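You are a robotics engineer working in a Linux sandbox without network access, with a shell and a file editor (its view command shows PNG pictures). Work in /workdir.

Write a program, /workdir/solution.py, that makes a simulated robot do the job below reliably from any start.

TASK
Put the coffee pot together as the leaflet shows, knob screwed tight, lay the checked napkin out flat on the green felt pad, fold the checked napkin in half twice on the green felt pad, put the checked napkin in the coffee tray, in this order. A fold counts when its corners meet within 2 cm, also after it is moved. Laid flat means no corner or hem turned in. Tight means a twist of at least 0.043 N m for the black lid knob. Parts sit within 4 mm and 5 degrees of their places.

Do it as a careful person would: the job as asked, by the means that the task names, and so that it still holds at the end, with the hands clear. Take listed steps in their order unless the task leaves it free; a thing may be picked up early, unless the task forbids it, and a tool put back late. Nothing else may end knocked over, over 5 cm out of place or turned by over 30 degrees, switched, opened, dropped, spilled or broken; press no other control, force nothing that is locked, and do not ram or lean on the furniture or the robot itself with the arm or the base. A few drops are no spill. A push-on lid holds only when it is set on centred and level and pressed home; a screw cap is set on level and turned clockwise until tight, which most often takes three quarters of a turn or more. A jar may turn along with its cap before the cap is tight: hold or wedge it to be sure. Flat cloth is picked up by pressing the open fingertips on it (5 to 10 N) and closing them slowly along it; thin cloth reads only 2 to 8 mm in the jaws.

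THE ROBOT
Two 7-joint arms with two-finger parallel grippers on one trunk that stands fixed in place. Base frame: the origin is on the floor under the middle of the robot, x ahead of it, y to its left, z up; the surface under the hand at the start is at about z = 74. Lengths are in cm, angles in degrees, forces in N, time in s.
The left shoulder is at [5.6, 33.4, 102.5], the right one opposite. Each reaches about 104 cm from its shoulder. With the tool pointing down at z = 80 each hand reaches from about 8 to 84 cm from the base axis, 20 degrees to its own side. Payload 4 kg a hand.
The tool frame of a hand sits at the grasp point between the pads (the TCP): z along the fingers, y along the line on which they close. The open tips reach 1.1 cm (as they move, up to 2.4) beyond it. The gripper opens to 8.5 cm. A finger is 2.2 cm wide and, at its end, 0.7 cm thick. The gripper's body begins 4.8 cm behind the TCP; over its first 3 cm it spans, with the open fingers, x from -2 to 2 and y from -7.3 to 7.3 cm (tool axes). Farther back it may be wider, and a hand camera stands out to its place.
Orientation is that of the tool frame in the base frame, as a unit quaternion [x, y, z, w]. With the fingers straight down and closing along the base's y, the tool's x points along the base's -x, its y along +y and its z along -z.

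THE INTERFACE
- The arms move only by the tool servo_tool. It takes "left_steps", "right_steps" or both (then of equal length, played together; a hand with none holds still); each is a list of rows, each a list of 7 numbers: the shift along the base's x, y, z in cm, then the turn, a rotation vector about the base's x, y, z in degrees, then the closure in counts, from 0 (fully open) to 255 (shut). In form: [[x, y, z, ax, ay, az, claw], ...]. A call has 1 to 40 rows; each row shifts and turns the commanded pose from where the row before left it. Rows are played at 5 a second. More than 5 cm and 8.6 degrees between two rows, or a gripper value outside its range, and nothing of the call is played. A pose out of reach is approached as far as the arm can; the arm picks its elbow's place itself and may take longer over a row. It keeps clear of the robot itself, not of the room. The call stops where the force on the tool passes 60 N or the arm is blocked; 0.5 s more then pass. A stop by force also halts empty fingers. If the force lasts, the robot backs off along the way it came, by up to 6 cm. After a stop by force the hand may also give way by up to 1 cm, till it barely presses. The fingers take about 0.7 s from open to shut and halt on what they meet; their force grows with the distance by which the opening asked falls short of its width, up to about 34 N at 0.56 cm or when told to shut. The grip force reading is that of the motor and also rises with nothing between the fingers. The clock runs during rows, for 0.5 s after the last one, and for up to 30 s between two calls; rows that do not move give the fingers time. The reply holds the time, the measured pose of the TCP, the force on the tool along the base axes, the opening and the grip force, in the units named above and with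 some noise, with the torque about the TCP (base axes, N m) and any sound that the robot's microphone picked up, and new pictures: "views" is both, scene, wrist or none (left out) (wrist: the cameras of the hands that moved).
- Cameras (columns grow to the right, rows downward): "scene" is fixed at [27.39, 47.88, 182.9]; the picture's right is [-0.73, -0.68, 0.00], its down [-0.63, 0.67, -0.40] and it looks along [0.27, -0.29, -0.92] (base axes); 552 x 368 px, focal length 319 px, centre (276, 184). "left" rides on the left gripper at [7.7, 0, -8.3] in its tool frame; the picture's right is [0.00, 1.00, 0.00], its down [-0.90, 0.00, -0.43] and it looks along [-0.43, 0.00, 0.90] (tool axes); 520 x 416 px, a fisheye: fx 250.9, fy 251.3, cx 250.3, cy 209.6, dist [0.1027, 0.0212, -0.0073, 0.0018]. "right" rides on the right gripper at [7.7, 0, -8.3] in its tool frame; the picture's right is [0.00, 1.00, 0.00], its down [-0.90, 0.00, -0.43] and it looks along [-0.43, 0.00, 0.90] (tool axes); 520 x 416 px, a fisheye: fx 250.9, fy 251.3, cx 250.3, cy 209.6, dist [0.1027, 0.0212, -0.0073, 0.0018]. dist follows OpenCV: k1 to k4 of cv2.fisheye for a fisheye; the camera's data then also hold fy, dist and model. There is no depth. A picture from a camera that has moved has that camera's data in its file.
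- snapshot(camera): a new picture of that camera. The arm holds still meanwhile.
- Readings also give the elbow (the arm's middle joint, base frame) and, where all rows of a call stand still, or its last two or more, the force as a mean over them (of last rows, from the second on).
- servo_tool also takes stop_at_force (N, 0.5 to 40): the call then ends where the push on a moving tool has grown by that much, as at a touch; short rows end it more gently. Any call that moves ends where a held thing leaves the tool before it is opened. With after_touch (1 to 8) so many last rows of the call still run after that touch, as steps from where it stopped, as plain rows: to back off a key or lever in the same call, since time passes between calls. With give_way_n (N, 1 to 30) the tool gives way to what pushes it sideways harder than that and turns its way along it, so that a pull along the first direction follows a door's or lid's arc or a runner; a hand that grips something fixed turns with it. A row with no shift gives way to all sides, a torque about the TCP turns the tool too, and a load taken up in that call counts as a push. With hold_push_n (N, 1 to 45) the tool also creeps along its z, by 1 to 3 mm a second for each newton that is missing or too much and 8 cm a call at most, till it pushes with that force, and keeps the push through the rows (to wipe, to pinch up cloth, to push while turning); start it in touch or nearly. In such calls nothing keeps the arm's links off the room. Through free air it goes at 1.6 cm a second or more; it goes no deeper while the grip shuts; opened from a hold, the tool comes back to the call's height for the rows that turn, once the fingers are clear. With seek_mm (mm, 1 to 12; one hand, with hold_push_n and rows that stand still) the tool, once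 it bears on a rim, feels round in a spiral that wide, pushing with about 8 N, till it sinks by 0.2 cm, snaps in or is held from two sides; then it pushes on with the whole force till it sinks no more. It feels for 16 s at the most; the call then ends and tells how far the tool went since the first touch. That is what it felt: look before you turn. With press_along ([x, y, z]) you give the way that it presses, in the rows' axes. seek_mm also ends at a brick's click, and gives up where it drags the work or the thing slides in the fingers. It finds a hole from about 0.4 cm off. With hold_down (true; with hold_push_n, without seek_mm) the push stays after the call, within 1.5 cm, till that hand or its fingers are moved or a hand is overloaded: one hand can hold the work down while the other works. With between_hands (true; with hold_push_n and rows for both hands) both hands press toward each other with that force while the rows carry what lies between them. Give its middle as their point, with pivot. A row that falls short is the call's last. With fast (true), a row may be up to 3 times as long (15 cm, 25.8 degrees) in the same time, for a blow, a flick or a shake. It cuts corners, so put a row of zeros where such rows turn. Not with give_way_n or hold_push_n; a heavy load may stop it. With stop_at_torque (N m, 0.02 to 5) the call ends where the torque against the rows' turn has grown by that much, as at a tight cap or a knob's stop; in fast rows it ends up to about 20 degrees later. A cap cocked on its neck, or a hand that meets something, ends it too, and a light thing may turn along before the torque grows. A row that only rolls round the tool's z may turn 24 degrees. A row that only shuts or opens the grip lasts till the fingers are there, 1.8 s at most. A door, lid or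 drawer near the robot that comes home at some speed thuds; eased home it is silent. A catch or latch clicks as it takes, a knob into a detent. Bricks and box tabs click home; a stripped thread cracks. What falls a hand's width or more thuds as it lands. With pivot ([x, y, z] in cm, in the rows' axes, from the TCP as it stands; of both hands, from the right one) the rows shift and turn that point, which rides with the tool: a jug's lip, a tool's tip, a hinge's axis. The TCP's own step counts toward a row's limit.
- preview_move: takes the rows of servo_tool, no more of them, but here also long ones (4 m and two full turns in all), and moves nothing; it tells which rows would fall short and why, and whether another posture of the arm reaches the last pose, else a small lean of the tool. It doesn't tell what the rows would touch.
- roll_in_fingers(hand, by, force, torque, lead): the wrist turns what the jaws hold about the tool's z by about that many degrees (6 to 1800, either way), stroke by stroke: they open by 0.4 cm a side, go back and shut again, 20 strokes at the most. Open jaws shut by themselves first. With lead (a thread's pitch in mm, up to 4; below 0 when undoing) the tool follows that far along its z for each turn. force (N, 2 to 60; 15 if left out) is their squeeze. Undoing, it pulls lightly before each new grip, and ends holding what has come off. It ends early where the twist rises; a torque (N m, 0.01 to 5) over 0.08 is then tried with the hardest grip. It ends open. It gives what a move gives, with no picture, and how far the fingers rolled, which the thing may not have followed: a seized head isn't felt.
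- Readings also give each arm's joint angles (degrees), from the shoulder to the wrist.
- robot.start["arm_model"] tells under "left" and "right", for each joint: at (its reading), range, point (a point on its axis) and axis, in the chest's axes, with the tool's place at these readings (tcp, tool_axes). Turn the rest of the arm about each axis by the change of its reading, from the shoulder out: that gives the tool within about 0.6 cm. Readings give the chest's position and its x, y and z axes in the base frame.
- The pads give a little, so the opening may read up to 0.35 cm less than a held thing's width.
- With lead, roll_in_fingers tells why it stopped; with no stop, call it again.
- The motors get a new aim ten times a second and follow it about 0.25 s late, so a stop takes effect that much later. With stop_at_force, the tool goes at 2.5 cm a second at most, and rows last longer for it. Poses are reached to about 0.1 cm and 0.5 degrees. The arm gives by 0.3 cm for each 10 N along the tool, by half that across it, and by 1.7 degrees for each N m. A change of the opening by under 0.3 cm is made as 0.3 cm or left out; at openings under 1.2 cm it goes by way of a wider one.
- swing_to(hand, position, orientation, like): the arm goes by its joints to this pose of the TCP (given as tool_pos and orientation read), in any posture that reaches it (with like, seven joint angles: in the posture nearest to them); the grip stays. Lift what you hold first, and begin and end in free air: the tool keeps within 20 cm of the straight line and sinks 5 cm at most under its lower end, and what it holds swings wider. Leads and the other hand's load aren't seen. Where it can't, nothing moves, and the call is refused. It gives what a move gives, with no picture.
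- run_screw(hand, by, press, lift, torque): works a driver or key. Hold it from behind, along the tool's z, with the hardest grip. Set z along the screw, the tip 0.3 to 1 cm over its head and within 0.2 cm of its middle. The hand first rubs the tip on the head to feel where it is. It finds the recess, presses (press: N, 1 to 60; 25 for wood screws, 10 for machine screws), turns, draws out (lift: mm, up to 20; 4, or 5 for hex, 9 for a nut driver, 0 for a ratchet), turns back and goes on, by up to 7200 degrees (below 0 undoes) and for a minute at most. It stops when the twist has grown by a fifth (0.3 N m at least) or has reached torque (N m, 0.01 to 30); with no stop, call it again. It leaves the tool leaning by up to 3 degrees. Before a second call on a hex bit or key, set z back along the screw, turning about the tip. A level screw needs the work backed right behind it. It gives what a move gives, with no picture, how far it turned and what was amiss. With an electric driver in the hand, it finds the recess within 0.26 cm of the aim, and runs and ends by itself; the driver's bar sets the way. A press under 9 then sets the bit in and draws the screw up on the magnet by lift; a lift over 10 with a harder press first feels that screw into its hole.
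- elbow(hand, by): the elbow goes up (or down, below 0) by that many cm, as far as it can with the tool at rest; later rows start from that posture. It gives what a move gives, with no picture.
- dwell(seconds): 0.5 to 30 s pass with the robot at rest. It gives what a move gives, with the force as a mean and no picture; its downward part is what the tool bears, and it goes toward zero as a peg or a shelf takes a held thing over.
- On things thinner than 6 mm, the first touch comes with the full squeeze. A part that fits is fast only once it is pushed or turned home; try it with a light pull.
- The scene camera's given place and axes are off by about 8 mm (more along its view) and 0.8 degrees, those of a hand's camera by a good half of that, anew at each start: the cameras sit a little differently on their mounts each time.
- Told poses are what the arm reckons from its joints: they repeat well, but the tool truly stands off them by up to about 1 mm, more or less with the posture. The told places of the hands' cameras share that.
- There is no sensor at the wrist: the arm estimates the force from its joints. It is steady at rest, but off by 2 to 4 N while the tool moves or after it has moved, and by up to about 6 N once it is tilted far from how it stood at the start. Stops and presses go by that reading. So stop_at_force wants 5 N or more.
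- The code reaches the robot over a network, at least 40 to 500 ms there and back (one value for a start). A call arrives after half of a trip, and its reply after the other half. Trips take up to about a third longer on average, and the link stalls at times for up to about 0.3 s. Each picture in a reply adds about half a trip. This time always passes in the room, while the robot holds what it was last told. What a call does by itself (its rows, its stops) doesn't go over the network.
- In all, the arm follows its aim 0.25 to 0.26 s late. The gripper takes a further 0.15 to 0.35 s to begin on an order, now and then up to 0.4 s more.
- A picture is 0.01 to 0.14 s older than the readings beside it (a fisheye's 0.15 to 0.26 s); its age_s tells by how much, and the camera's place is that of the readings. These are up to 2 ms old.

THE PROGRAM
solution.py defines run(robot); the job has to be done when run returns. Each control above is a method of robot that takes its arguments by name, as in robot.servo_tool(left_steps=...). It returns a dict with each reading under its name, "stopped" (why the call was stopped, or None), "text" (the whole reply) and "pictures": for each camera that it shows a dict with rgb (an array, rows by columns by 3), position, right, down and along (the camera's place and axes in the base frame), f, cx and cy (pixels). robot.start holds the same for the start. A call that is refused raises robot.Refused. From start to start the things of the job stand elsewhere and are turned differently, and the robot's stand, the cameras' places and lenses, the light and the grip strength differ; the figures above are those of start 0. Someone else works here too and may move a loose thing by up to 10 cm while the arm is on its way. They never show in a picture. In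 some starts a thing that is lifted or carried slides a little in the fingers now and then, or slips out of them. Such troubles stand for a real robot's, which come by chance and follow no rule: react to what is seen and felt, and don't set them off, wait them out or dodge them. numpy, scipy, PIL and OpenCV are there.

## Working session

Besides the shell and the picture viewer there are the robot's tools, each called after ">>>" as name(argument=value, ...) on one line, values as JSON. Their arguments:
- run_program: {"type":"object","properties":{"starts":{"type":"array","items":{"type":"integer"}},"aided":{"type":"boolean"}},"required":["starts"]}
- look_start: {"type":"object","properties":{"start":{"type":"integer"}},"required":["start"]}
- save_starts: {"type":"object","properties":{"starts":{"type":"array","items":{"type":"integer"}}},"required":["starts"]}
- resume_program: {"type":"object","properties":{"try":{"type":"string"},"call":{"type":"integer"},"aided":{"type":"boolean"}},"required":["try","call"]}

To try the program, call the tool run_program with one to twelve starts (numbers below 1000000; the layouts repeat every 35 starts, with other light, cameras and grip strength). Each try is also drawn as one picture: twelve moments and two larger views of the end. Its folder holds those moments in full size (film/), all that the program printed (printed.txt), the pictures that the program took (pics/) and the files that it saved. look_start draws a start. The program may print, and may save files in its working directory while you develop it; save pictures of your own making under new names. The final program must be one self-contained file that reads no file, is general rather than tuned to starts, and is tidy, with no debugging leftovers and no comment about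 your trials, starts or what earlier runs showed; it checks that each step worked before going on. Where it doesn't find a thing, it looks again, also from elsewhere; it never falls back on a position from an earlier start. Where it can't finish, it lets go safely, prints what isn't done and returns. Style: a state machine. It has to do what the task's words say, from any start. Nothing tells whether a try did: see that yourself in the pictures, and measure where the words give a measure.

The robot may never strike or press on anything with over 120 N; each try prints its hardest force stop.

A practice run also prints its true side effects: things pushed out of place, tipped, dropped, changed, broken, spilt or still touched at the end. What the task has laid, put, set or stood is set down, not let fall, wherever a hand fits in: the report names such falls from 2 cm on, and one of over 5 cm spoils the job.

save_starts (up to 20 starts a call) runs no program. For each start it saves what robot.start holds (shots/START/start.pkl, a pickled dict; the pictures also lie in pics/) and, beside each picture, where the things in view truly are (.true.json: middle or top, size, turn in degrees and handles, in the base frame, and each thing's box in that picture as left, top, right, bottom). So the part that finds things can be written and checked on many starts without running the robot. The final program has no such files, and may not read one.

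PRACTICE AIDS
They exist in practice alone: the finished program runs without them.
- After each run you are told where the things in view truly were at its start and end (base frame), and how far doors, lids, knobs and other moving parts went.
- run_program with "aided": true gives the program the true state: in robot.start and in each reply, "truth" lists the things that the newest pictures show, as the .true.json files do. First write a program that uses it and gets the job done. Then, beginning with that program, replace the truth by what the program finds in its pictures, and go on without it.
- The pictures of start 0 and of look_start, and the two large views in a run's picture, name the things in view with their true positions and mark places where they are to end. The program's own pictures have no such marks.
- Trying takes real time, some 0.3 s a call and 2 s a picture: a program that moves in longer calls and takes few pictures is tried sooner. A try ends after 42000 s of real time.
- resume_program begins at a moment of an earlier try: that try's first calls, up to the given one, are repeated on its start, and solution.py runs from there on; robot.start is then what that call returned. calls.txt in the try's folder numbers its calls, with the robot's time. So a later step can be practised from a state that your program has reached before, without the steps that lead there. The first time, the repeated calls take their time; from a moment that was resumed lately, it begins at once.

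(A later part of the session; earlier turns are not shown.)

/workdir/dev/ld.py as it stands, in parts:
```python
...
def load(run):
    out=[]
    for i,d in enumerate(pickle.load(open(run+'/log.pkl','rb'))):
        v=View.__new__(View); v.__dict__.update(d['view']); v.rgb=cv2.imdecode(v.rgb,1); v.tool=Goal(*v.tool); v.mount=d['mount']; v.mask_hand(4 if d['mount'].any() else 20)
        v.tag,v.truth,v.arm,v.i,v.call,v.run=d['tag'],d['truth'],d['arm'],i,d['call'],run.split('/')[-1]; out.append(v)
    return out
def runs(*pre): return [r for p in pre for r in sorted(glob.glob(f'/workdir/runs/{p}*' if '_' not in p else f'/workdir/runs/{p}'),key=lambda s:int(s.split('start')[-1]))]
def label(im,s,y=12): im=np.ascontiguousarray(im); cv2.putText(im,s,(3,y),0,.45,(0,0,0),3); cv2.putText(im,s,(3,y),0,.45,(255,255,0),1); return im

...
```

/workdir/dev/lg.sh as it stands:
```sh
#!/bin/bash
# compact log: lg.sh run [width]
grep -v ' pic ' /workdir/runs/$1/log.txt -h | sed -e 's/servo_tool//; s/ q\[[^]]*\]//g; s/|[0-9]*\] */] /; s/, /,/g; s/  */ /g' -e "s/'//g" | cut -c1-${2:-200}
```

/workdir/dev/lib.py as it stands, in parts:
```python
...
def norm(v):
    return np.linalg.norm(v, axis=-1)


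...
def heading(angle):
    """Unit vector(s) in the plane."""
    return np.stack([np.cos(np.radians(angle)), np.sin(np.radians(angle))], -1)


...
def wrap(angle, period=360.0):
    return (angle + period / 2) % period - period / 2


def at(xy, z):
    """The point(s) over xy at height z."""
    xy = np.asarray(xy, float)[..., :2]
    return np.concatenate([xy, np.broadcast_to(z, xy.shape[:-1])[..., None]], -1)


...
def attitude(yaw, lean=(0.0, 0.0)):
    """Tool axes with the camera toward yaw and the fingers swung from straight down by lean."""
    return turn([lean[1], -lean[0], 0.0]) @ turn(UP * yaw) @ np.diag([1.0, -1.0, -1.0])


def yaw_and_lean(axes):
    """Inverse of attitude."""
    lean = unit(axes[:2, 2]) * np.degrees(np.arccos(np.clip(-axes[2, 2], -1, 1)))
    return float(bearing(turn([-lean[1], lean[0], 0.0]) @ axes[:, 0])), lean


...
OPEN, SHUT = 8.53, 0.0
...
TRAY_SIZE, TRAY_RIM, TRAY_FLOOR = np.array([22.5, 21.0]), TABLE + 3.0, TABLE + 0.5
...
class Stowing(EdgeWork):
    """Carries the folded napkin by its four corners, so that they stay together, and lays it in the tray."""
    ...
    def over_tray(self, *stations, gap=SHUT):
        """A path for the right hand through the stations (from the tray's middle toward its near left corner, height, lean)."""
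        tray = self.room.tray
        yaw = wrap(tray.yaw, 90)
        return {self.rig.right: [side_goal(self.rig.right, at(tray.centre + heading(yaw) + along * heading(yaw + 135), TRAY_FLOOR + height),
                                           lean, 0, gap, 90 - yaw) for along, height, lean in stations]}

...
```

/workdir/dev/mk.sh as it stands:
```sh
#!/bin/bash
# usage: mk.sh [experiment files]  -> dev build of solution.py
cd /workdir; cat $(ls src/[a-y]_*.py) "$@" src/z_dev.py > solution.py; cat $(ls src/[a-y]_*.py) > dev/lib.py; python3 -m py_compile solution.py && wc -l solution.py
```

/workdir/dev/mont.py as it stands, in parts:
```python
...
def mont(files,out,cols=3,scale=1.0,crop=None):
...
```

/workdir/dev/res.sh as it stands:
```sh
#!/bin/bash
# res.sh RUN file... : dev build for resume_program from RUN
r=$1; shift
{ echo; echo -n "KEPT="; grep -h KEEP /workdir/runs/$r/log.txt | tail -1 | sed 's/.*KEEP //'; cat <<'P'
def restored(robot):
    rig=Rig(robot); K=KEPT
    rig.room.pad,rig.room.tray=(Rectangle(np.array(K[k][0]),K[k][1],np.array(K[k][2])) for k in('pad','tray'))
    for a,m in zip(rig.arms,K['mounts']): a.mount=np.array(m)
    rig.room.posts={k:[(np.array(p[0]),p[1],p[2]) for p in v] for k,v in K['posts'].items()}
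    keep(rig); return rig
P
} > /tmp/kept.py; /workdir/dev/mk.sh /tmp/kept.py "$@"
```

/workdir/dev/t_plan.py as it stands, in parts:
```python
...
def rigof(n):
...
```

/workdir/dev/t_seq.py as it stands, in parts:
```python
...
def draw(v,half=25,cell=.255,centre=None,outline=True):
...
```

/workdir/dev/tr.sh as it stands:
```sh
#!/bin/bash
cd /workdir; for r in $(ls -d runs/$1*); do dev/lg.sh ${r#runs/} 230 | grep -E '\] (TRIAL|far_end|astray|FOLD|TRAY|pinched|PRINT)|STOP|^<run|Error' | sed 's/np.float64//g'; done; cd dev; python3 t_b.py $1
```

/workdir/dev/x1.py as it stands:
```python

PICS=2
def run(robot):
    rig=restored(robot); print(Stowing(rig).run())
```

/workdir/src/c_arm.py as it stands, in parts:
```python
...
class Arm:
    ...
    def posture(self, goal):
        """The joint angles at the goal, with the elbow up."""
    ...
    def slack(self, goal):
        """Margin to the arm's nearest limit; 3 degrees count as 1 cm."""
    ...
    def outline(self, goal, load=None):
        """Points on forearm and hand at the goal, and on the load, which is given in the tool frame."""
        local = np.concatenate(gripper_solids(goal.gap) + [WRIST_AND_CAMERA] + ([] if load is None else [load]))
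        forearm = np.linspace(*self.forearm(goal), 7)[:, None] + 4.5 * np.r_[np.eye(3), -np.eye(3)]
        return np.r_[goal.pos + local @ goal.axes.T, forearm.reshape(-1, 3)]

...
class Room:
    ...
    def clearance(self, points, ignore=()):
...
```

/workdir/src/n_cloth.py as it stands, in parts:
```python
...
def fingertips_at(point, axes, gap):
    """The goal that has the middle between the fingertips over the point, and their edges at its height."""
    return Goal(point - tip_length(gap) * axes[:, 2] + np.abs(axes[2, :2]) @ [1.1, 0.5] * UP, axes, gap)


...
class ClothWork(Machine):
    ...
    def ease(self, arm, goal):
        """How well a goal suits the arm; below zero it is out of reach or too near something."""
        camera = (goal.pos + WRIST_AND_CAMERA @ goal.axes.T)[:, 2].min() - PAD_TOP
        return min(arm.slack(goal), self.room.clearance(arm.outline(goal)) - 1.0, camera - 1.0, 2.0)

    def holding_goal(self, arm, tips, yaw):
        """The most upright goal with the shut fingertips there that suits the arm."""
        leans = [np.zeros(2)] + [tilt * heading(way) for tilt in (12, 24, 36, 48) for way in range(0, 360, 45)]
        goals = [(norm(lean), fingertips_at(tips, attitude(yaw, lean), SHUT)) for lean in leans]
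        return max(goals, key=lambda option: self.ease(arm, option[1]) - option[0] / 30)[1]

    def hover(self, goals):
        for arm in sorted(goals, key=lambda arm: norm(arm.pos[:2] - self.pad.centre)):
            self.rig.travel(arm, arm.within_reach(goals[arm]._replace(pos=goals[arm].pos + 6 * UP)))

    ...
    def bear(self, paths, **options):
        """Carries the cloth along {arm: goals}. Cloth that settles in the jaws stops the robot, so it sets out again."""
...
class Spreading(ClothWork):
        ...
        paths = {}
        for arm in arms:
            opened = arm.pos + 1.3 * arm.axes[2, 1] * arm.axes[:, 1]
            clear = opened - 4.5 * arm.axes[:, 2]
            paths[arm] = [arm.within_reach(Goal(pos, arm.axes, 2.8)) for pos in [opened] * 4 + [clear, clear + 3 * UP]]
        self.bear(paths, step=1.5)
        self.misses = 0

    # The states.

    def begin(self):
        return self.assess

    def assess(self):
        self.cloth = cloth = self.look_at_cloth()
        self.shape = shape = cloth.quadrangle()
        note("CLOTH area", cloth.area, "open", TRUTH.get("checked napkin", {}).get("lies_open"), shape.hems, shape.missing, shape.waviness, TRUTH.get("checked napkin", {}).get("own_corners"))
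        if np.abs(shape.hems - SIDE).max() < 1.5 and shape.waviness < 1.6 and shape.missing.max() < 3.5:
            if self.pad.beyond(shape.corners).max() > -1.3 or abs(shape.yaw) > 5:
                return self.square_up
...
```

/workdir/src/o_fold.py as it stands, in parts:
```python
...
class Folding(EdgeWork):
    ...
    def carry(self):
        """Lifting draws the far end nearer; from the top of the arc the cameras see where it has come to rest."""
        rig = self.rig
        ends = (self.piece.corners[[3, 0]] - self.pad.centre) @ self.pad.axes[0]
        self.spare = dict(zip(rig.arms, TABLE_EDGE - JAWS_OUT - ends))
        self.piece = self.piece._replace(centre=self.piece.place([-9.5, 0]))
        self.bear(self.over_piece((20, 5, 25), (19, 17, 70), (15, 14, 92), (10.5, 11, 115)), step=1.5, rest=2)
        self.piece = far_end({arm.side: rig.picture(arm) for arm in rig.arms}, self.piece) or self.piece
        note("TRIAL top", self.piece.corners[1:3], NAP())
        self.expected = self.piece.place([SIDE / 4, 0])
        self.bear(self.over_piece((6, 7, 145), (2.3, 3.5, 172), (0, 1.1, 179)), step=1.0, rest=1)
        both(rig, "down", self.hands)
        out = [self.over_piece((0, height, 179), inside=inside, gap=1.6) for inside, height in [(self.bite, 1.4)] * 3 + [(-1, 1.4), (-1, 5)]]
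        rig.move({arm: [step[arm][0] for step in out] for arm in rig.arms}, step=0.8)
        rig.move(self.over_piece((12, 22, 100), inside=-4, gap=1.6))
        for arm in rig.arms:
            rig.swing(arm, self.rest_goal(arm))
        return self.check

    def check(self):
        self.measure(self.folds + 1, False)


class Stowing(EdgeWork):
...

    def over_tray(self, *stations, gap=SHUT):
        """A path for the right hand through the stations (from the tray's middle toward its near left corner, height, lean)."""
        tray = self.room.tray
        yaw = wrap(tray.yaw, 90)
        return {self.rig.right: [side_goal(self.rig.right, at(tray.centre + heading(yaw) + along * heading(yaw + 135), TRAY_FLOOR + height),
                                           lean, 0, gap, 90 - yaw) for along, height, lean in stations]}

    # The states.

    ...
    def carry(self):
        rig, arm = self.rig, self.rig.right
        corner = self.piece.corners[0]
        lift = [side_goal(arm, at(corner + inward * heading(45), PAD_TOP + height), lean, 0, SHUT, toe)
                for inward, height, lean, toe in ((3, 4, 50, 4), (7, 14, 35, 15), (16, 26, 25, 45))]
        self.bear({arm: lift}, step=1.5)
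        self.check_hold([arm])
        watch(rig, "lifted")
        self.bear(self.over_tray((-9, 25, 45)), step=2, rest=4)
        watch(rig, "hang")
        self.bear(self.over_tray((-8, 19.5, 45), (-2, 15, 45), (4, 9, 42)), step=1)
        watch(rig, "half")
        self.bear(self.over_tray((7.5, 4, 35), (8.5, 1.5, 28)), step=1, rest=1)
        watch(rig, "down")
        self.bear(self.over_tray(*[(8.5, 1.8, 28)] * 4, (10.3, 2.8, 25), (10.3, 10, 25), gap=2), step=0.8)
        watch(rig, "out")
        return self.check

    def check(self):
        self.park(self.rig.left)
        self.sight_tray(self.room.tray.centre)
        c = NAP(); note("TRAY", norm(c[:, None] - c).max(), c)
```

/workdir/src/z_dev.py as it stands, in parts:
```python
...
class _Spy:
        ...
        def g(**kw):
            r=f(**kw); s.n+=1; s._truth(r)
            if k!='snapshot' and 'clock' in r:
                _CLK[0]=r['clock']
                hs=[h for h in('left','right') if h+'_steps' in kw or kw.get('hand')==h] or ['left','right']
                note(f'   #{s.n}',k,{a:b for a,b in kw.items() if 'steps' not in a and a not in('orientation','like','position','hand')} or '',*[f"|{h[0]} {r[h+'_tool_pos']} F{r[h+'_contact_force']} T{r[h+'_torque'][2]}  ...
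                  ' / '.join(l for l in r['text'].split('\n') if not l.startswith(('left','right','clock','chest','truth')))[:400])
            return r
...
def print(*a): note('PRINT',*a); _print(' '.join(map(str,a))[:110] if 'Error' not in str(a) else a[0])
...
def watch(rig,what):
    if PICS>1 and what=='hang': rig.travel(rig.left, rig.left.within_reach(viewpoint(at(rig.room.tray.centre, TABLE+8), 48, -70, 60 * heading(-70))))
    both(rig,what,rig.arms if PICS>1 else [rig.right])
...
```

```bash
cd /workdir/dev; cat > t_p7.py <<'E'
from t_plan import *
for n in range(20):
    rig=rigof(n); M=Stowing(rig); p=rig.room.pad.centre; a=rig.right; t=rig.room.tray
    P=M.over_tray((-9,25,45),(-8,19.5,45),(-2,15,45),(4,9,42),(7.5,4,35),(8.5,1.5,28))[a]+M.over_tray((8.5,1.8,28),(10.3,2.8,25),(10.3,10,25),gap=2)[a]
    print(n,p,t.centre,round(t.yaw),'slack',[round(a.slack(g)) for g in P],'clear',[round(rig.room.clearance(a.outline(g)),1) for g in P],'q7',round(a.posture(P[0])[6]),round(a.posture(P[5])[6]))
E
python3 t_p7.py | sed 's/np.float64//g'
```

```text
0 [58.  15.3] [ 84.9 -15.4] -112 slack [6, 4, 0, -2, 1, 4, 4, 2, 2] clear [10.0, 10.0, 10.0, (6.7), (3.0), (1.3), (1.1), (0.8), (6.7)] q7 -145 -151
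1 [58.  15.3] [ 83.2 -15.6] -86 slack [7, 4, 1, 0, 2, 5, 5, 7, 9] clear [10.0, 10.0, 10.0, (6.7), (3.0), (1.3), (1.1), (0.8), (6.7)] q7 -99 -122
2 [63.  10.3] [ 82.4 -24.2] -65 slack [5, 8, 4, 1, 1, 3, 3, 4, 7] clear [10.0, 10.0, 10.0, (6.7), (3.0), (1.3), (1.1), (0.8), (6.7)] q7 -47 -47
3 [58.   0.3] [ 77.7 -37. ] -113 slack [5, 3, -4, -1, -4, 4, 4, 6, 9] clear [10.0, 10.0, 10.0, (6.7), (3.0), (1.3), (1.1), (0.8), (6.7)] q7 -133 -154
4 [58.   0.3] [ 80.2 -31.1] -54 slack [4, 6, 9, 7, 5, 5, 5, 6, 8] clear [10.0, 10.0, 10.0, (6.7), (3.0), (1.3), (1.1), (0.8), (6.7)] q7 -29 -12
5 [63.   5.3] [ 89.7 -28.6] -68 slack [-1, 1, 7, 3, 3, 6, 6, 7, 10] clear [10.0, 10.0, 10.0, (6.7), (3.0), (1.3), (1.1), (0.8), (6.7)] q7 -60 -56
6 [58.   5.3] [ 82.  -27.7] -59 slack [4, 6, 7, 4, 3, 4, 4, 5, 8] clear [10.0, 10.0, 10.0, (6.7), (3.0), (1.3), (1.1), (0.8), (6.7)] q7 -38 -27
7 [58.  15.3] [ 75.4 -18.1] -87 slack [3, 0, -3, 0, -5, 1, 1, 3, 6] clear [10.0, 10.0, 10.0, (6.7), (3.0), (1.3), (1.1), (0.8), (6.7)] q7 -103 -141
8 [58.  -4.7] [ 87.5 -28.6] -118 slack [5, 6, 1, -1, 2, 4, 4, 3, 2] clear [10.0, 10.0, (7.6), (4.2), (2.2), (1.0), (1.0), (0.5), (1.4)] q7 -139 -147
9 [58.   5.3] [ 76.8 -27.1] -92 slack [3, 0, -2, -1, -5, 1, 1, 3, 6] clear [10.0, 10.0, 10.0, (6.7), (3.0), (1.3), (1.1), (0.8), (6.7)] q7 -95 -135
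10 [63.  10.3] [ 82.4 -24. ] -72 slack [7, 6, 1, -1, -1, 2, 2, 3, 6] clear [10.0, 10.0, 10.0, (6.7), (3.0), (1.3), (1.1), (0.8), (6.7)] q7 -57 -67
11 [58.  -4.7] [ 88.7 -34.3] -57 slack [-4, -2, 5, 8, 7, 8, 8, 9, 10] clear [10.0, 10.0, 10.0, (6.7), (3.0), (1.3), (1.1), (0.8), (6.7)] q7 -45 -29
12 [58.   5.3] [ 85.5 -26. ] -93 slack [7, 4, 1, 0, 2, 5, 5, 7, 10] clear [10.0, 10.0, 10.0, (6.7), (3.0), (1.3), (1.1), (0.8), (6.7)] q7 -98 -120
13 [58.  15.3] [ 74.3 -21.2] -93 slack [3, 0, -3, 1, -2, 2, 2, 3, 6] clear [10.0, 10.0, 10.0, (6.7), (3.0), (1.3), (1.1), (0.8), (6.7)] q7 -117 -152
14 [58.  -4.7] [ 78.9 -39.7] -99 slack [4, 1, -2, -2, -2, 1, 1, 3, 6] clear [10.0, 10.0, 10.0, (6.7), (3.0), (1.3), (1.1), (0.8), (6.7)] q7 -86 -121
15 [58.   5.3] [ 89.  -19.6] -99 slack [3, 5, 5, 5, 7, 6, 6, 5, 4] clear [10.0, 10.0, (9.2), (6.1), (3.0), (1.3), (1.1), (0.8), (3.5)] q7 -115 -131
16 [58.   5.3] [ 84.9 -28.4] -95 slack [7, 4, 1, 0, 2, 5, 5, 7, 9] clear [10.0, 10.0, 10.0, (6.7), (3.0), (1.3), (1.1), (0.8), (6.7)] q7 -99 -122
17 [58.   5.3] [ 74.8 -31.8] -84 slack [4, 1, -2, -1, -3, -2, -2, 0, 3] clear [10.0, 10.0, 10.0, (6.7), (3.0), (1.3), (1.1), (0.8), (6.7)] q7 -58 -90
18 [58.  15.3] [ 83.  -19.7] -115 slack [5, 2, -2, -4, -1, 3, 3, 5, 4] clear [10.0, 10.0, 10.0, (6.7), (3.0), (1.3), (1.1), (0.8), (6.7)] q7 -149 -156
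19 [58.  10.3] [ 83.3 -21.7] -62 slack [4, 6, 5, 2, 1, 3, 3, 5, 7] clear [10.0, 10.0, 10.0, (6.7), (3.0), (1.3), (1.1), (0.8), (6.7)] q7 -48 -46
```

```bash
cd /workdir; cat > /tmp/e.py <<'E'
import sys; sys.path.insert(0,'/workdir/dev'); from ed import *
cut('n_cloth.py','    def holding_goal(','    def hover','''    def holding_goal(self, arm, tips, yaw, lean=(0, 0), gap=SHUT):
        """The goal with the fingertips there that suits the arm, and leans as nearly as it can by lean."""
        changes = [np.zeros(2)] + [tilt * heading(way) for tilt in (12, 24, 36, 48) for way in range(0, 360, 45)]
        goals = [(norm(change), fingertips_at(tips, attitude(yaw, lean + change), gap)) for change in changes]
        return max(goals, key=lambda option: self.ease(arm, option[1]) - option[0] / 30)[1]

''')
cut('o_fold.py','    def over_tray(','    # The states.\n\n    def begin(self):\n        return self.assess if','''    def over_tray(self, *stations, gap=SHUT):
        """A path for the right hand through the stations (from the tray's middle toward its near left corner, height)."""
        arm, tray = self.rig.right, self.room.tray
        yaw = wrap(tray.yaw - 10, 90) + 10
        return {arm: [self.holding_goal(arm, at(tray.centre + heading(yaw) + along * heading(yaw + 135), TRAY_FLOOR + height),
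                                        yaw - 90, 15 * heading(yaw), gap) for along, height in stations]}

''')
cut('o_fold.py','        self.bear(self.over_tray((-9, 25, 45))','        return self.check\n\n    def check(self):\n        self.park','''        self.bear(self.over_tray((-9, 25)), step=2, rest=4)
        watch(rig, "hang")
        self.bear(self.over_tray((-8, 19.5), (-2, 15), (4, 9)), step=1)
        watch(rig, "half")
        self.bear(self.over_tray((7, 4), (8, 1.2)), step=1, rest=1)
        watch(rig, "down")
        self.bear(self.over_tray(*[(8, 1.2)] * 4, (10.3, 2.3), (10.3, 10), gap=2), step=0.8)
        watch(rig, "out")
''')
E
python3 /tmp/e.py; dev/res.sh 060_start5 dev/x1.py; cd dev; cat > t_p7.py <<'E'
from t_plan import *
for n in range(20):
    rig=rigof(n); M=Stowing(rig); p=rig.room.pad.centre; a=rig.right; t=rig.room.tray
    P=M.over_tray((-9,25),(-8,19.5),(-2,15),(4,9),(7,4),(8,1.2))[a]+M.over_tray((8,1.2),(10.3,2.3),(10.3,10),gap=2)[a]
    print(n,t.centre,round(t.yaw),'slack',[round(a.slack(g)) for g in P],'clear',min(round(rig.room.clearance(a.outline(g)),1) for g in P),'q7',round(a.posture(P[0])[6]),round(a.posture(P[5])[6]),*[yaw_and_lean(g.axes)[1].round().astype(int) for g in P])
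E
python3 t_p7.py | sed 's/np.float64//g'
```

```text
1909 solution.py
0 [ 84.9 -15.4] -112 slack [5, 7, 2, 4, 5, 1, 1, 1, 4] clear 1.0 q7 -129 -128 [38 -6] [38 -6] [26 -6] [26 -6] [26 -6] [14  6] [14  6] [14  6] [26 -6]
1 [ 83.2 -15.6] -86 slack [4, 6, 4, 2, 5, 5, 2, 7, 5] clear 0.9 q7 -99 -108 [39  1] [39  1] [27  1] [15  1] [15  1] [15  1] [ 6 10] [15  1] [15  1]
2 [ 82.4 -24.2] -65 slack [3, 6, 6, 6, 9, 5, 5, 10, 11] clear 0.9 q7 -65 -77 [38  6] [38  6] [26  6] [14  6] [14  6] [ 5 -2] [ 5 -2] [14  6] [14  6]
3 [ 77.7 -37. ] -113 slack [5, 8, 5, 8, 10, 6, 6, 11, 10] clear 0.9 q7 -105 -113 [26 -6] [26 -6] [14 -6] [14 -6] [14 -6] [5 3] [5 3] [14 -6] [14 -6]
4 [ 80.2 -31.1] -54 slack [4, 3, 7, 8, 11, 8, 8, 4, 13] clear 1.7 q7 -46 -57 [36  9] [29 -8] [24  9] [12  9] [12  9] [4 0] [4 0] [-5 -8] [12  9]
5 [ 89.7 -28.6] -68 slack [3, 5, 6, 6, 2, 3, 3, 5, 4] clear 0.9 q7 -61 -70 [50  6] [50  6] [38  6] [26  6] [14  6] [14  6] [14  6] [14  6] [14  6]
6 [ 82.  -27.7] -59 slack [3, 6, 6, 6, 10, 6, 6, 10, 12] clear 0.9 q7 -55 -67 [37  8] [37  8] [25  8] [13  8] [13  8] [ 4 -1] [ 4 -1] [13  8] [13  8]
7 [ 75.4 -18.1] -87 slack [5, 7, 6, 10, 10, 7, 7, 1, 12] clear 1.7 q7 -96 -105 [27  1] [27  1] [15  1] [15  1] [15  1] [3 1] [3 1] [-9  1] [15  1]
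8 [ 87.5 -28.6] -118 slack [4, 6, 2, 4, 4, 4, 4, 0, 3] clear 0.7 q7 -120 -128 [37 -7] [37 -7] [25 -7] [25 -7] [22  1] [22  1] [22  1] [13  5] [22  1]
9 [ 76.8 -27.1] -92 slack [5, 7, 5, 10, 10, 7, 7, 1, 12] clear 1.7 q7 -92 -103 [27 -1] [27 -1] [15 -1] [15 -1] [15 -1] [ 3 -1] [ 3 -1] [-9 -1] [15 -1]
10 [ 82.4 -24. ] -72 slack [4, 7, 6, 6, 9, 3, 3, 10, 10] clear 0.9 q7 -73 -79 [38  5] [38  5] [26  5] [14  5] [14  5] [2 5] [2 5] [14  5] [14  5]
11 [ 88.7 -34.3] -57 slack [3, 5, 6, 6, 3, 4, 4, 6, 5] clear 0.9 q7 -42 -49 [49  8] [49  8] [37  8] [25  8] [13  8] [13  8] [13  8] [13  8] [13  8]
12 [ 85.5 -26. ] -93 slack [3, 6, 4, 2, 4, 5, 5, 6, 5] clear 0.9 q7 -94 -107 [39 -1] [39 -1] [27 -1] [15 -1] [15 -1] [15 -1] [15 -1] [15 -1] [15 -1]
13 [ 74.3 -21.2] -93 slack [7, 3, 7, 12, 10, 8, 8, 2, 12] clear 1.7 q7 -100 -110 [27 -1] [15 -1] [15 -1] [15 -1] [15 -1] [ 3 -1] [ 3 -1] [-9 -1] [15 -1]
14 [ 78.9 -39.7] -99 slack [2, 5, 3, 9, 11, 5, 5, 9, 12] clear 0.9 q7 -87 -101 [27 -2] [27 -2] [15 -2] [15 -2] [15 -2] [ 3 -2] [ 3 -2] [15 -2] [15 -2]
15 [ 89.  -19.6] -99 slack [5, 2, 6, 3, 5, 1, 1, 0, 5] clear 0.9 q7 -116 -108 [51 -2] [39 -2] [39 -2] [27 -2] [27 -2] [15 10] [15 10] [15 -2] [27 -2]
16 [ 84.9 -28.4] -95 slack [4, 2, 5, 3, 5, 6, 1, 7, 5] clear 0.9 q7 -94 -107 [39 -1] [ 32 -18] [27 -1] [15 -1] [15 -1] [15 -1] [6 7] [15 -1] [15 -1]
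17 [ 74.8 -31.8] -84 slack [5, 8, 7, 11, 8, 11, 11, 5, 10] clear 1.7 q7 -78 -88 [27  2] [27  2] [15  2] [15  2] [15  2] [3 2] [3 2] [-9  2] [15  2]
18 [ 83.  -19.7] -115 slack [2, 3, 5, 7, 6, 1, 1, 1, 6] clear 0.9 q7 -136 -138 [ 31 -23] [26 -6] [26 -6] [26 -6] [26 -6] [14 -6] [14 -6] [14 -6] [26 -6]
19 [ 83.3 -21.7] -62 slack [2, 5, 4, 4, 8, 3, 3, 11, 10] clear 0.9 q7 -65 -75 [37  7] [37  7] [25  7] [13  7] [13  7] [ 5 -1] [ 5 -1] [13  7] [13  7]
```

```bash
cd /workdir; cat > /tmp/e.py <<'E'
import sys; sys.path.insert(0,'/workdir/dev'); from ed import *
sub('n_cloth.py','lean=(0, 0), gap=SHUT):','lean=(0, 0), gap=SHUT, enough=2.0):','self.ease(arm, option[1]) - option[0] / 30','min(self.ease(arm, option[1]), enough) - option[0] / 30',
'return min(arm.slack(goal), self.room.clearance(arm.outline(goal)) - 1.0, camera - 1.0, 2.0)','return min(arm.slack(goal), self.room.clearance(arm.outline(goal)) - 1.0, camera - 1.0, 2.0)')
sub('o_fold.py','15 * heading(yaw), gap)','12 * heading(yaw), gap, 0.2)')
E
python3 /tmp/e.py; dev/res.sh 060_start5 dev/x1.py; cd dev; python3 t_p7.py | sed 's/np.float64//g'
```

```text
1909 solution.py
0 [ 84.9 -15.4] -112 slack [3, 5, 1, 3, 4, 4, 4, 4, 3] clear 0.9 q7 -126 -143 [35 -4] [35 -4] [23 -4] [23 -4] [23 -4] [23 -4] [20  4] [20  4] [23 -4]
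1 [ 83.2 -15.6] -86 slack [2, 5, 3, 1, 3, 4, 4, 5, 4] clear 1.0 q7 -97 -106 [36  1] [36  1] [24  1] [12  1] [12  1] [12  1] [12  1] [12  1] [12  1]
2 [ 82.4 -24.2] -65 slack [2, 4, 2, 4, 7, 9, 9, 11, 9] clear 1.0 q7 -67 -71 [35  5] [35  5] [19 -3] [11  5] [11  5] [11  5] [11  5] [11  5] [11  5]
3 [ 77.7 -37. ] -113 slack [2, 5, 3, 7, 9, 9, 9, 10, 8] clear 1.0 q7 -109 -122 [ 20 -13] [ 20 -13] [11 -5] [11 -5] [11 -5] [11 -5] [11 -5] [11 -5] [11 -5]
4 [ 80.2 -31.1] -54 slack [3, 1, 4, 6, 10, 11, 11, 11, 12] clear 1.0 q7 -49 -48 [34  7] [ 27 -10] [18 -1] [10  7] [10  7] [10  7] [10  7] [10  7] [10  7]
5 [ 89.7 -28.6] -68 slack [2, 4, 4, 2, 1, 2, 2, 4, 2] clear 1.0 q7 -64 -71 [47  4] [47  4] [35  4] [20 -4] [11  4] [11  4] [11  4] [11  4] [11  4]
6 [ 82.  -27.7] -59 slack [2, 4, 2, 5, 8, 9, 9, 12, 10] clear 1.0 q7 -58 -59 [34  6] [34  6] [19 -2] [10  6] [10  6] [10  6] [10  6] [10  6] [10  6]
7 [ 75.4 -18.1] -87 slack [0, 3, 4, 9, 11, 11, 11, 11, 11] clear 1.0 q7 -98 -109 [20 -8] [20 -8] [12  1] [12  1] [12  1] [12  1] [12  1] [12  1] [12  1]
8 [ 87.5 -28.6] -118 slack [2, 0, 0, 3, 1, 4, 3, 3, 3] clear 0.7 q7 -118 -137 [35 -6] [ 28 -23] [23 -6] [23 -6] [ 19 -14] [23 -6] [19  3] [19  3] [23 -6]
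9 [ 76.8 -27.1] -92 slack [1, 3, 4, 9, 11, 11, 11, 10, 12] clear 1.0 q7 -96 -106 [20 -9] [20 -9] [12  0] [12  0] [12  0] [12  0] [12  0] [12  0] [12  0]
10 [ 82.4 -24. ] -72 slack [2, 5, 2, 4, 7, 8, 8, 10, 9] clear 1.0 q7 -74 -80 [35  4] [35  4] [20 -5] [11  4] [11  4] [11  4] [11  4] [11  4] [11  4]
11 [ 88.7 -34.3] -57 slack [1, 4, 0, 3, 2, 3, 3, 5, 4] clear 1.0 q7 -47 -52 [46  7] [46  7] [ 27 -10] [19 -2] [10  7] [10  7] [10  7] [10  7] [10  7]
12 [ 85.5 -26. ] -93 slack [2, 4, 2, 0, 2, 3, 3, 4, 3] clear 1.0 q7 -94 -105 [36 -1] [36 -1] [24 -1] [12 -1] [12 -1] [12 -1] [12 -1] [12 -1] [12 -1]
13 [ 74.3 -21.2] -93 slack [3, 1, 5, 10, 12, 10, 10, 10, 12] clear 1.0 q7 -103 -115 [20 -9] [12 -1] [12 -1] [12 -1] [12 -1] [12 -1] [12 -1] [12 -1] [12 -1]
14 [ 78.9 -39.7] -99 slack [1, 2, 2, 7, 10, 10, 10, 11, 10] clear 1.0 q7 -88 -101 [24 -2] [ 20 -10] [12 -2] [12 -2] [12 -2] [12 -2] [12 -2] [12 -2] [12 -2]
15 [ 89.  -19.6] -99 slack [5, 1, 5, 2, 3, 0, 0, 4, 4] clear 0.9 q7 -112 -124 [48 -2] [36 -2] [36 -2] [24 -2] [24 -2] [ 20 -10] [ 20 -10] [20  7] [24 -2]
16 [ 84.9 -28.4] -95 slack [3, 1, 1, 1, 3, 4, 4, 5, 4] clear 1.0 q7 -93 -106 [36 -1] [ 29 -18] [ 20 -10] [12 -1] [12 -1] [12 -1] [12 -1] [12 -1] [12 -1]
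17 [ 74.8 -31.8] -84 slack [2, 5, 6, 12, 10, 9, 9, 8, 12] clear 1.0 q7 -84 -90 [20 -7] [20 -7] [12  1] [12  1] [12  1] [12  1] [12  1] [12  1] [12  1]
18 [ 83.  -19.7] -115 slack [1, 1, 1, 2, 3, 0, 0, 0, 2] clear 1.0 q7 -131 -135 [ 28 -22] [23 -5] [ 19 -14] [ 19 -14] [ 19 -14] [11 -5] [11 -5] [11 -5] [ 19 -14]
19 [ 83.3 -21.7] -62 slack [0, 3, 3, 3, 6, 7, 7, 9, 8] clear 1.0 q7 -67 -69 [35  6] [35  6] [23  6] [11  6] [11  6] [11  6] [11  6] [11  6] [11  6]
```

```bash
cd /workdir; python3 - <<'E'
import sys; sys.path.insert(0,'/workdir/dev'); from ed import *
sub('o_fold.py','gap, 0.2)','gap, height / 8)')
E
dev/res.sh 060_start5 dev/x1.py
```

```text
1909 solution.py
```

>>> resume_program(try="060_start5", call=148, aided=true)

```text
start 5: the program ran to its end; ended at 475 s after 49 calls; force stops 0; side effects: none; picture: runs/061_start5/film.png
truly, at the start (base frame, cm): blue enamel pot middle [67.5, 29.8, 80.0], turned 24.0 degrees; filter chamber middle [75.0, 46.5, 78.0], turned 94.0 degrees; coffee tamper middle [61.5, 45.4, 76.7], turned 124.0 degrees; water sieve middle [51.8, 60.1, 74.9], turned -166.0 degrees; enamel lid middle [47.2, 35.0, 75.5], turned -18.0 degrees; black lid knob middle [51.9, 47.5, 75.1], turned -37.0 degrees; checked napkin middle [56.9, -21.4, 75.5], its own corners [[49.5, -11.1, 74.5], [47.5, -18.6, 75.4], [66.1, -27.6, 74.1], [58.1, -14.6, 75.8]], 24% lying open; green felt pad top [63.0, 5.3, 74.4], turned -90.0 degrees; coffee tray top [89.7, -28.6, 74.5], turned -68.0 degrees
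truly, at the end (base frame, cm): blue enamel pot middle [67.5, 29.8, 80.0], turned 24.0 degrees; filter chamber middle [75.0, 46.5, 78.0], turned 94.0 degrees; coffee tamper middle [61.5, 45.4, 76.7], turned 124.0 degrees; water sieve middle [51.8, 60.1, 74.9], turned -166.0 degrees; enamel lid middle [47.2, 35.0, 75.5], turned -18.0 degrees; black lid knob middle [51.9, 47.5, 75.1], turned -37.0 degrees; checked napkin middle [87.8, -28.4, 75.7], its own corners [[80.2, -24.8, 76.6], [80.5, -24.1, 75.7], [80.9, -24.1, 76.4], [80.3, -24.9, 75.8]], 18% lying open; green felt pad top [63.0, 5.3, 74.4], turned -90.0 degrees; coffee tray top [89.7, -28.6, 74.5], turned -68.0 degrees; coffee tray middle [89.7, -28.6, 75.5], turned -68.0 degrees
True
```

```bash
cd /workdir; dev/lg.sh 061_start5 230 | grep -E '\] (TRIAL|far_end|astray|FOLD|TRAY|tray|pinched|PRINT|STATE)|STOP|Error'; cd dev; cat > t_c.py <<'E'
from t_seq import *
V=[v for r in runs(*sys.argv[1:]) for v in load(r)]
T=[v for a in('left','right') for v in V if v.tag=='trial' and v.arm==a]
mont([label(v.rgb[60:400,70:430].copy(),f'{v.arm} {v.call}') for v in T+V[-1:]]+[draw(v,18,.1,outline=False)[0][10:350,:360] for v in V if 'look_at_cloth' in v.tag],'/workdir/dev/o.png',5,1.0)
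E
python3 t_c.py 061
```

```text
[0] STATE begin 1
[378] tray Rectangle(centre=array([ 89.68030355,-28.52829044]),yaw=-68,size=array([22.5,21. ])) 1.82
[378] STATE assess 1
[383] FOLD2 gaps 1.35 hems [15.2 16.19 16.02 15.86] miss [0.32 0.49 1.1 0.2 ] 0.41 [[61.9 -8.8 75.1] [61. -9.6 75.7] [61.7 -8.9 75.4] [61.3 -8.8 75. ]]
[383] STATE quarter_turn 1
[395] STATE assess 2
[398] FOLD2 gaps 1.15 hems [16.11 15.96 15.71 15.38] miss [0.39 1.18 0.07 0.3 ] 0.32 [[54.4 -4.3 75. ] [53.5 -3.7 75.4] [54.3 -4.1 75.2] [54.4 -3.8 74.9]]
[398] astray [16.34 3.46] Rectangle(centre=array([61.96461442, 3.36099736]),yaw=-2.719595633423637,size=array([15.90925124,15.66547698]))
[398] STATE slide_to_edge 1
[408] STATE assess 3
[410] FOLD2 gaps 1.18 hems [12.13 15.75 11.7 15.35] miss [0.32 1.06 0.08 0.3 ] 0.17 [[39. -7.6 73.1] [38. -7. 72.9] [38.7 -7.3 73.3] [39. -7. 72.9]]
[410] astray [0.58 0.45] Rectangle(centre=array([46.18153895, 0.4899194 ]),yaw=-1.76171808630167,size=array([15.6 ,15.55228467]))
[410] STATE slide_to_edge 2
[417] STATE assess 4
[420] FOLD2 gaps 1.16 hems [12.2 15.83 11.18 15.41] miss [0.32 1.01 0.13 0.17] 0.14 [[39. -7.8 73. ] [38. -7.3 72.7] [38.7 -7.6 73.1] [39. -7.2 72.7]]
[420] astray [0.1 0.18] Rectangle(centre=array([45.91449098, 0.43111435]),yaw=0.2543423688289579,size=array([15.6 ,15.62230034]))
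[420] STATE grip_end 1
[431] TRIAL in [1.6,7.0] [[39. -7.8 73. ] [38. -7.3 72.7] [38.7 -7.6 73.1] [39. -7.2 72.7]]
[437] TRIAL shut [1.6,0.32] [[38.7 -7.2 76. ] [37.5 -6.8 75.8] [38.1 -6.9 76. ] [38.6 -6.8 75.6]]
[437] STATE carry 1
[442] TRIAL lifted [1.6,0.32] [[ 48.4 2.9 103.1] [ 47.9 3.9 102.6] [ 48.2 3.4 102.9] [ 48.5 3.1 102.5]]
[453] TRIAL hang [8.52,0.32] [[ 96.4 -31.5 102.2] [ 96.6 -30.5 101.7] [ 96.6 -31.1 102. ] [ 96.8 -31.4 101.7]]
[459] TRIAL half [8.52,0.32] [[ 85.8 -26.2 86.9] [ 85.7 -25.2 86.2] [ 85.8 -25.7 86.5] [ 85.9 -26.1 86.3]]
[462] TRIAL down [8.52,0.32] [[ 82.6 -25. 79.1] [ 82.4 -24. 78.6] [ 82.6 -24.5 78.8] [ 82.6 -24.9 78.6]]
[467] TRIAL out [8.52,2.0] [[ 80.2 -24.8 76.6] [ 80.5 -24.1 75.7] [ 80.9 -24.1 76.4] [ 80.3 -24.9 75.8]]
[467] STATE check 1
[475] tray Rectangle(centre=array([ 89.68030355,-28.52829044]),yaw=-68,size=array([22.5,21. ])) 1.36
[475] TRAY 1.18 [[ 80.2 -24.8 76.6] [ 80.5 -24.1 75.7] [ 80.9 -24.1 76.4] [ 80.3 -24.9 75.8]]
[475] PRINT True
```

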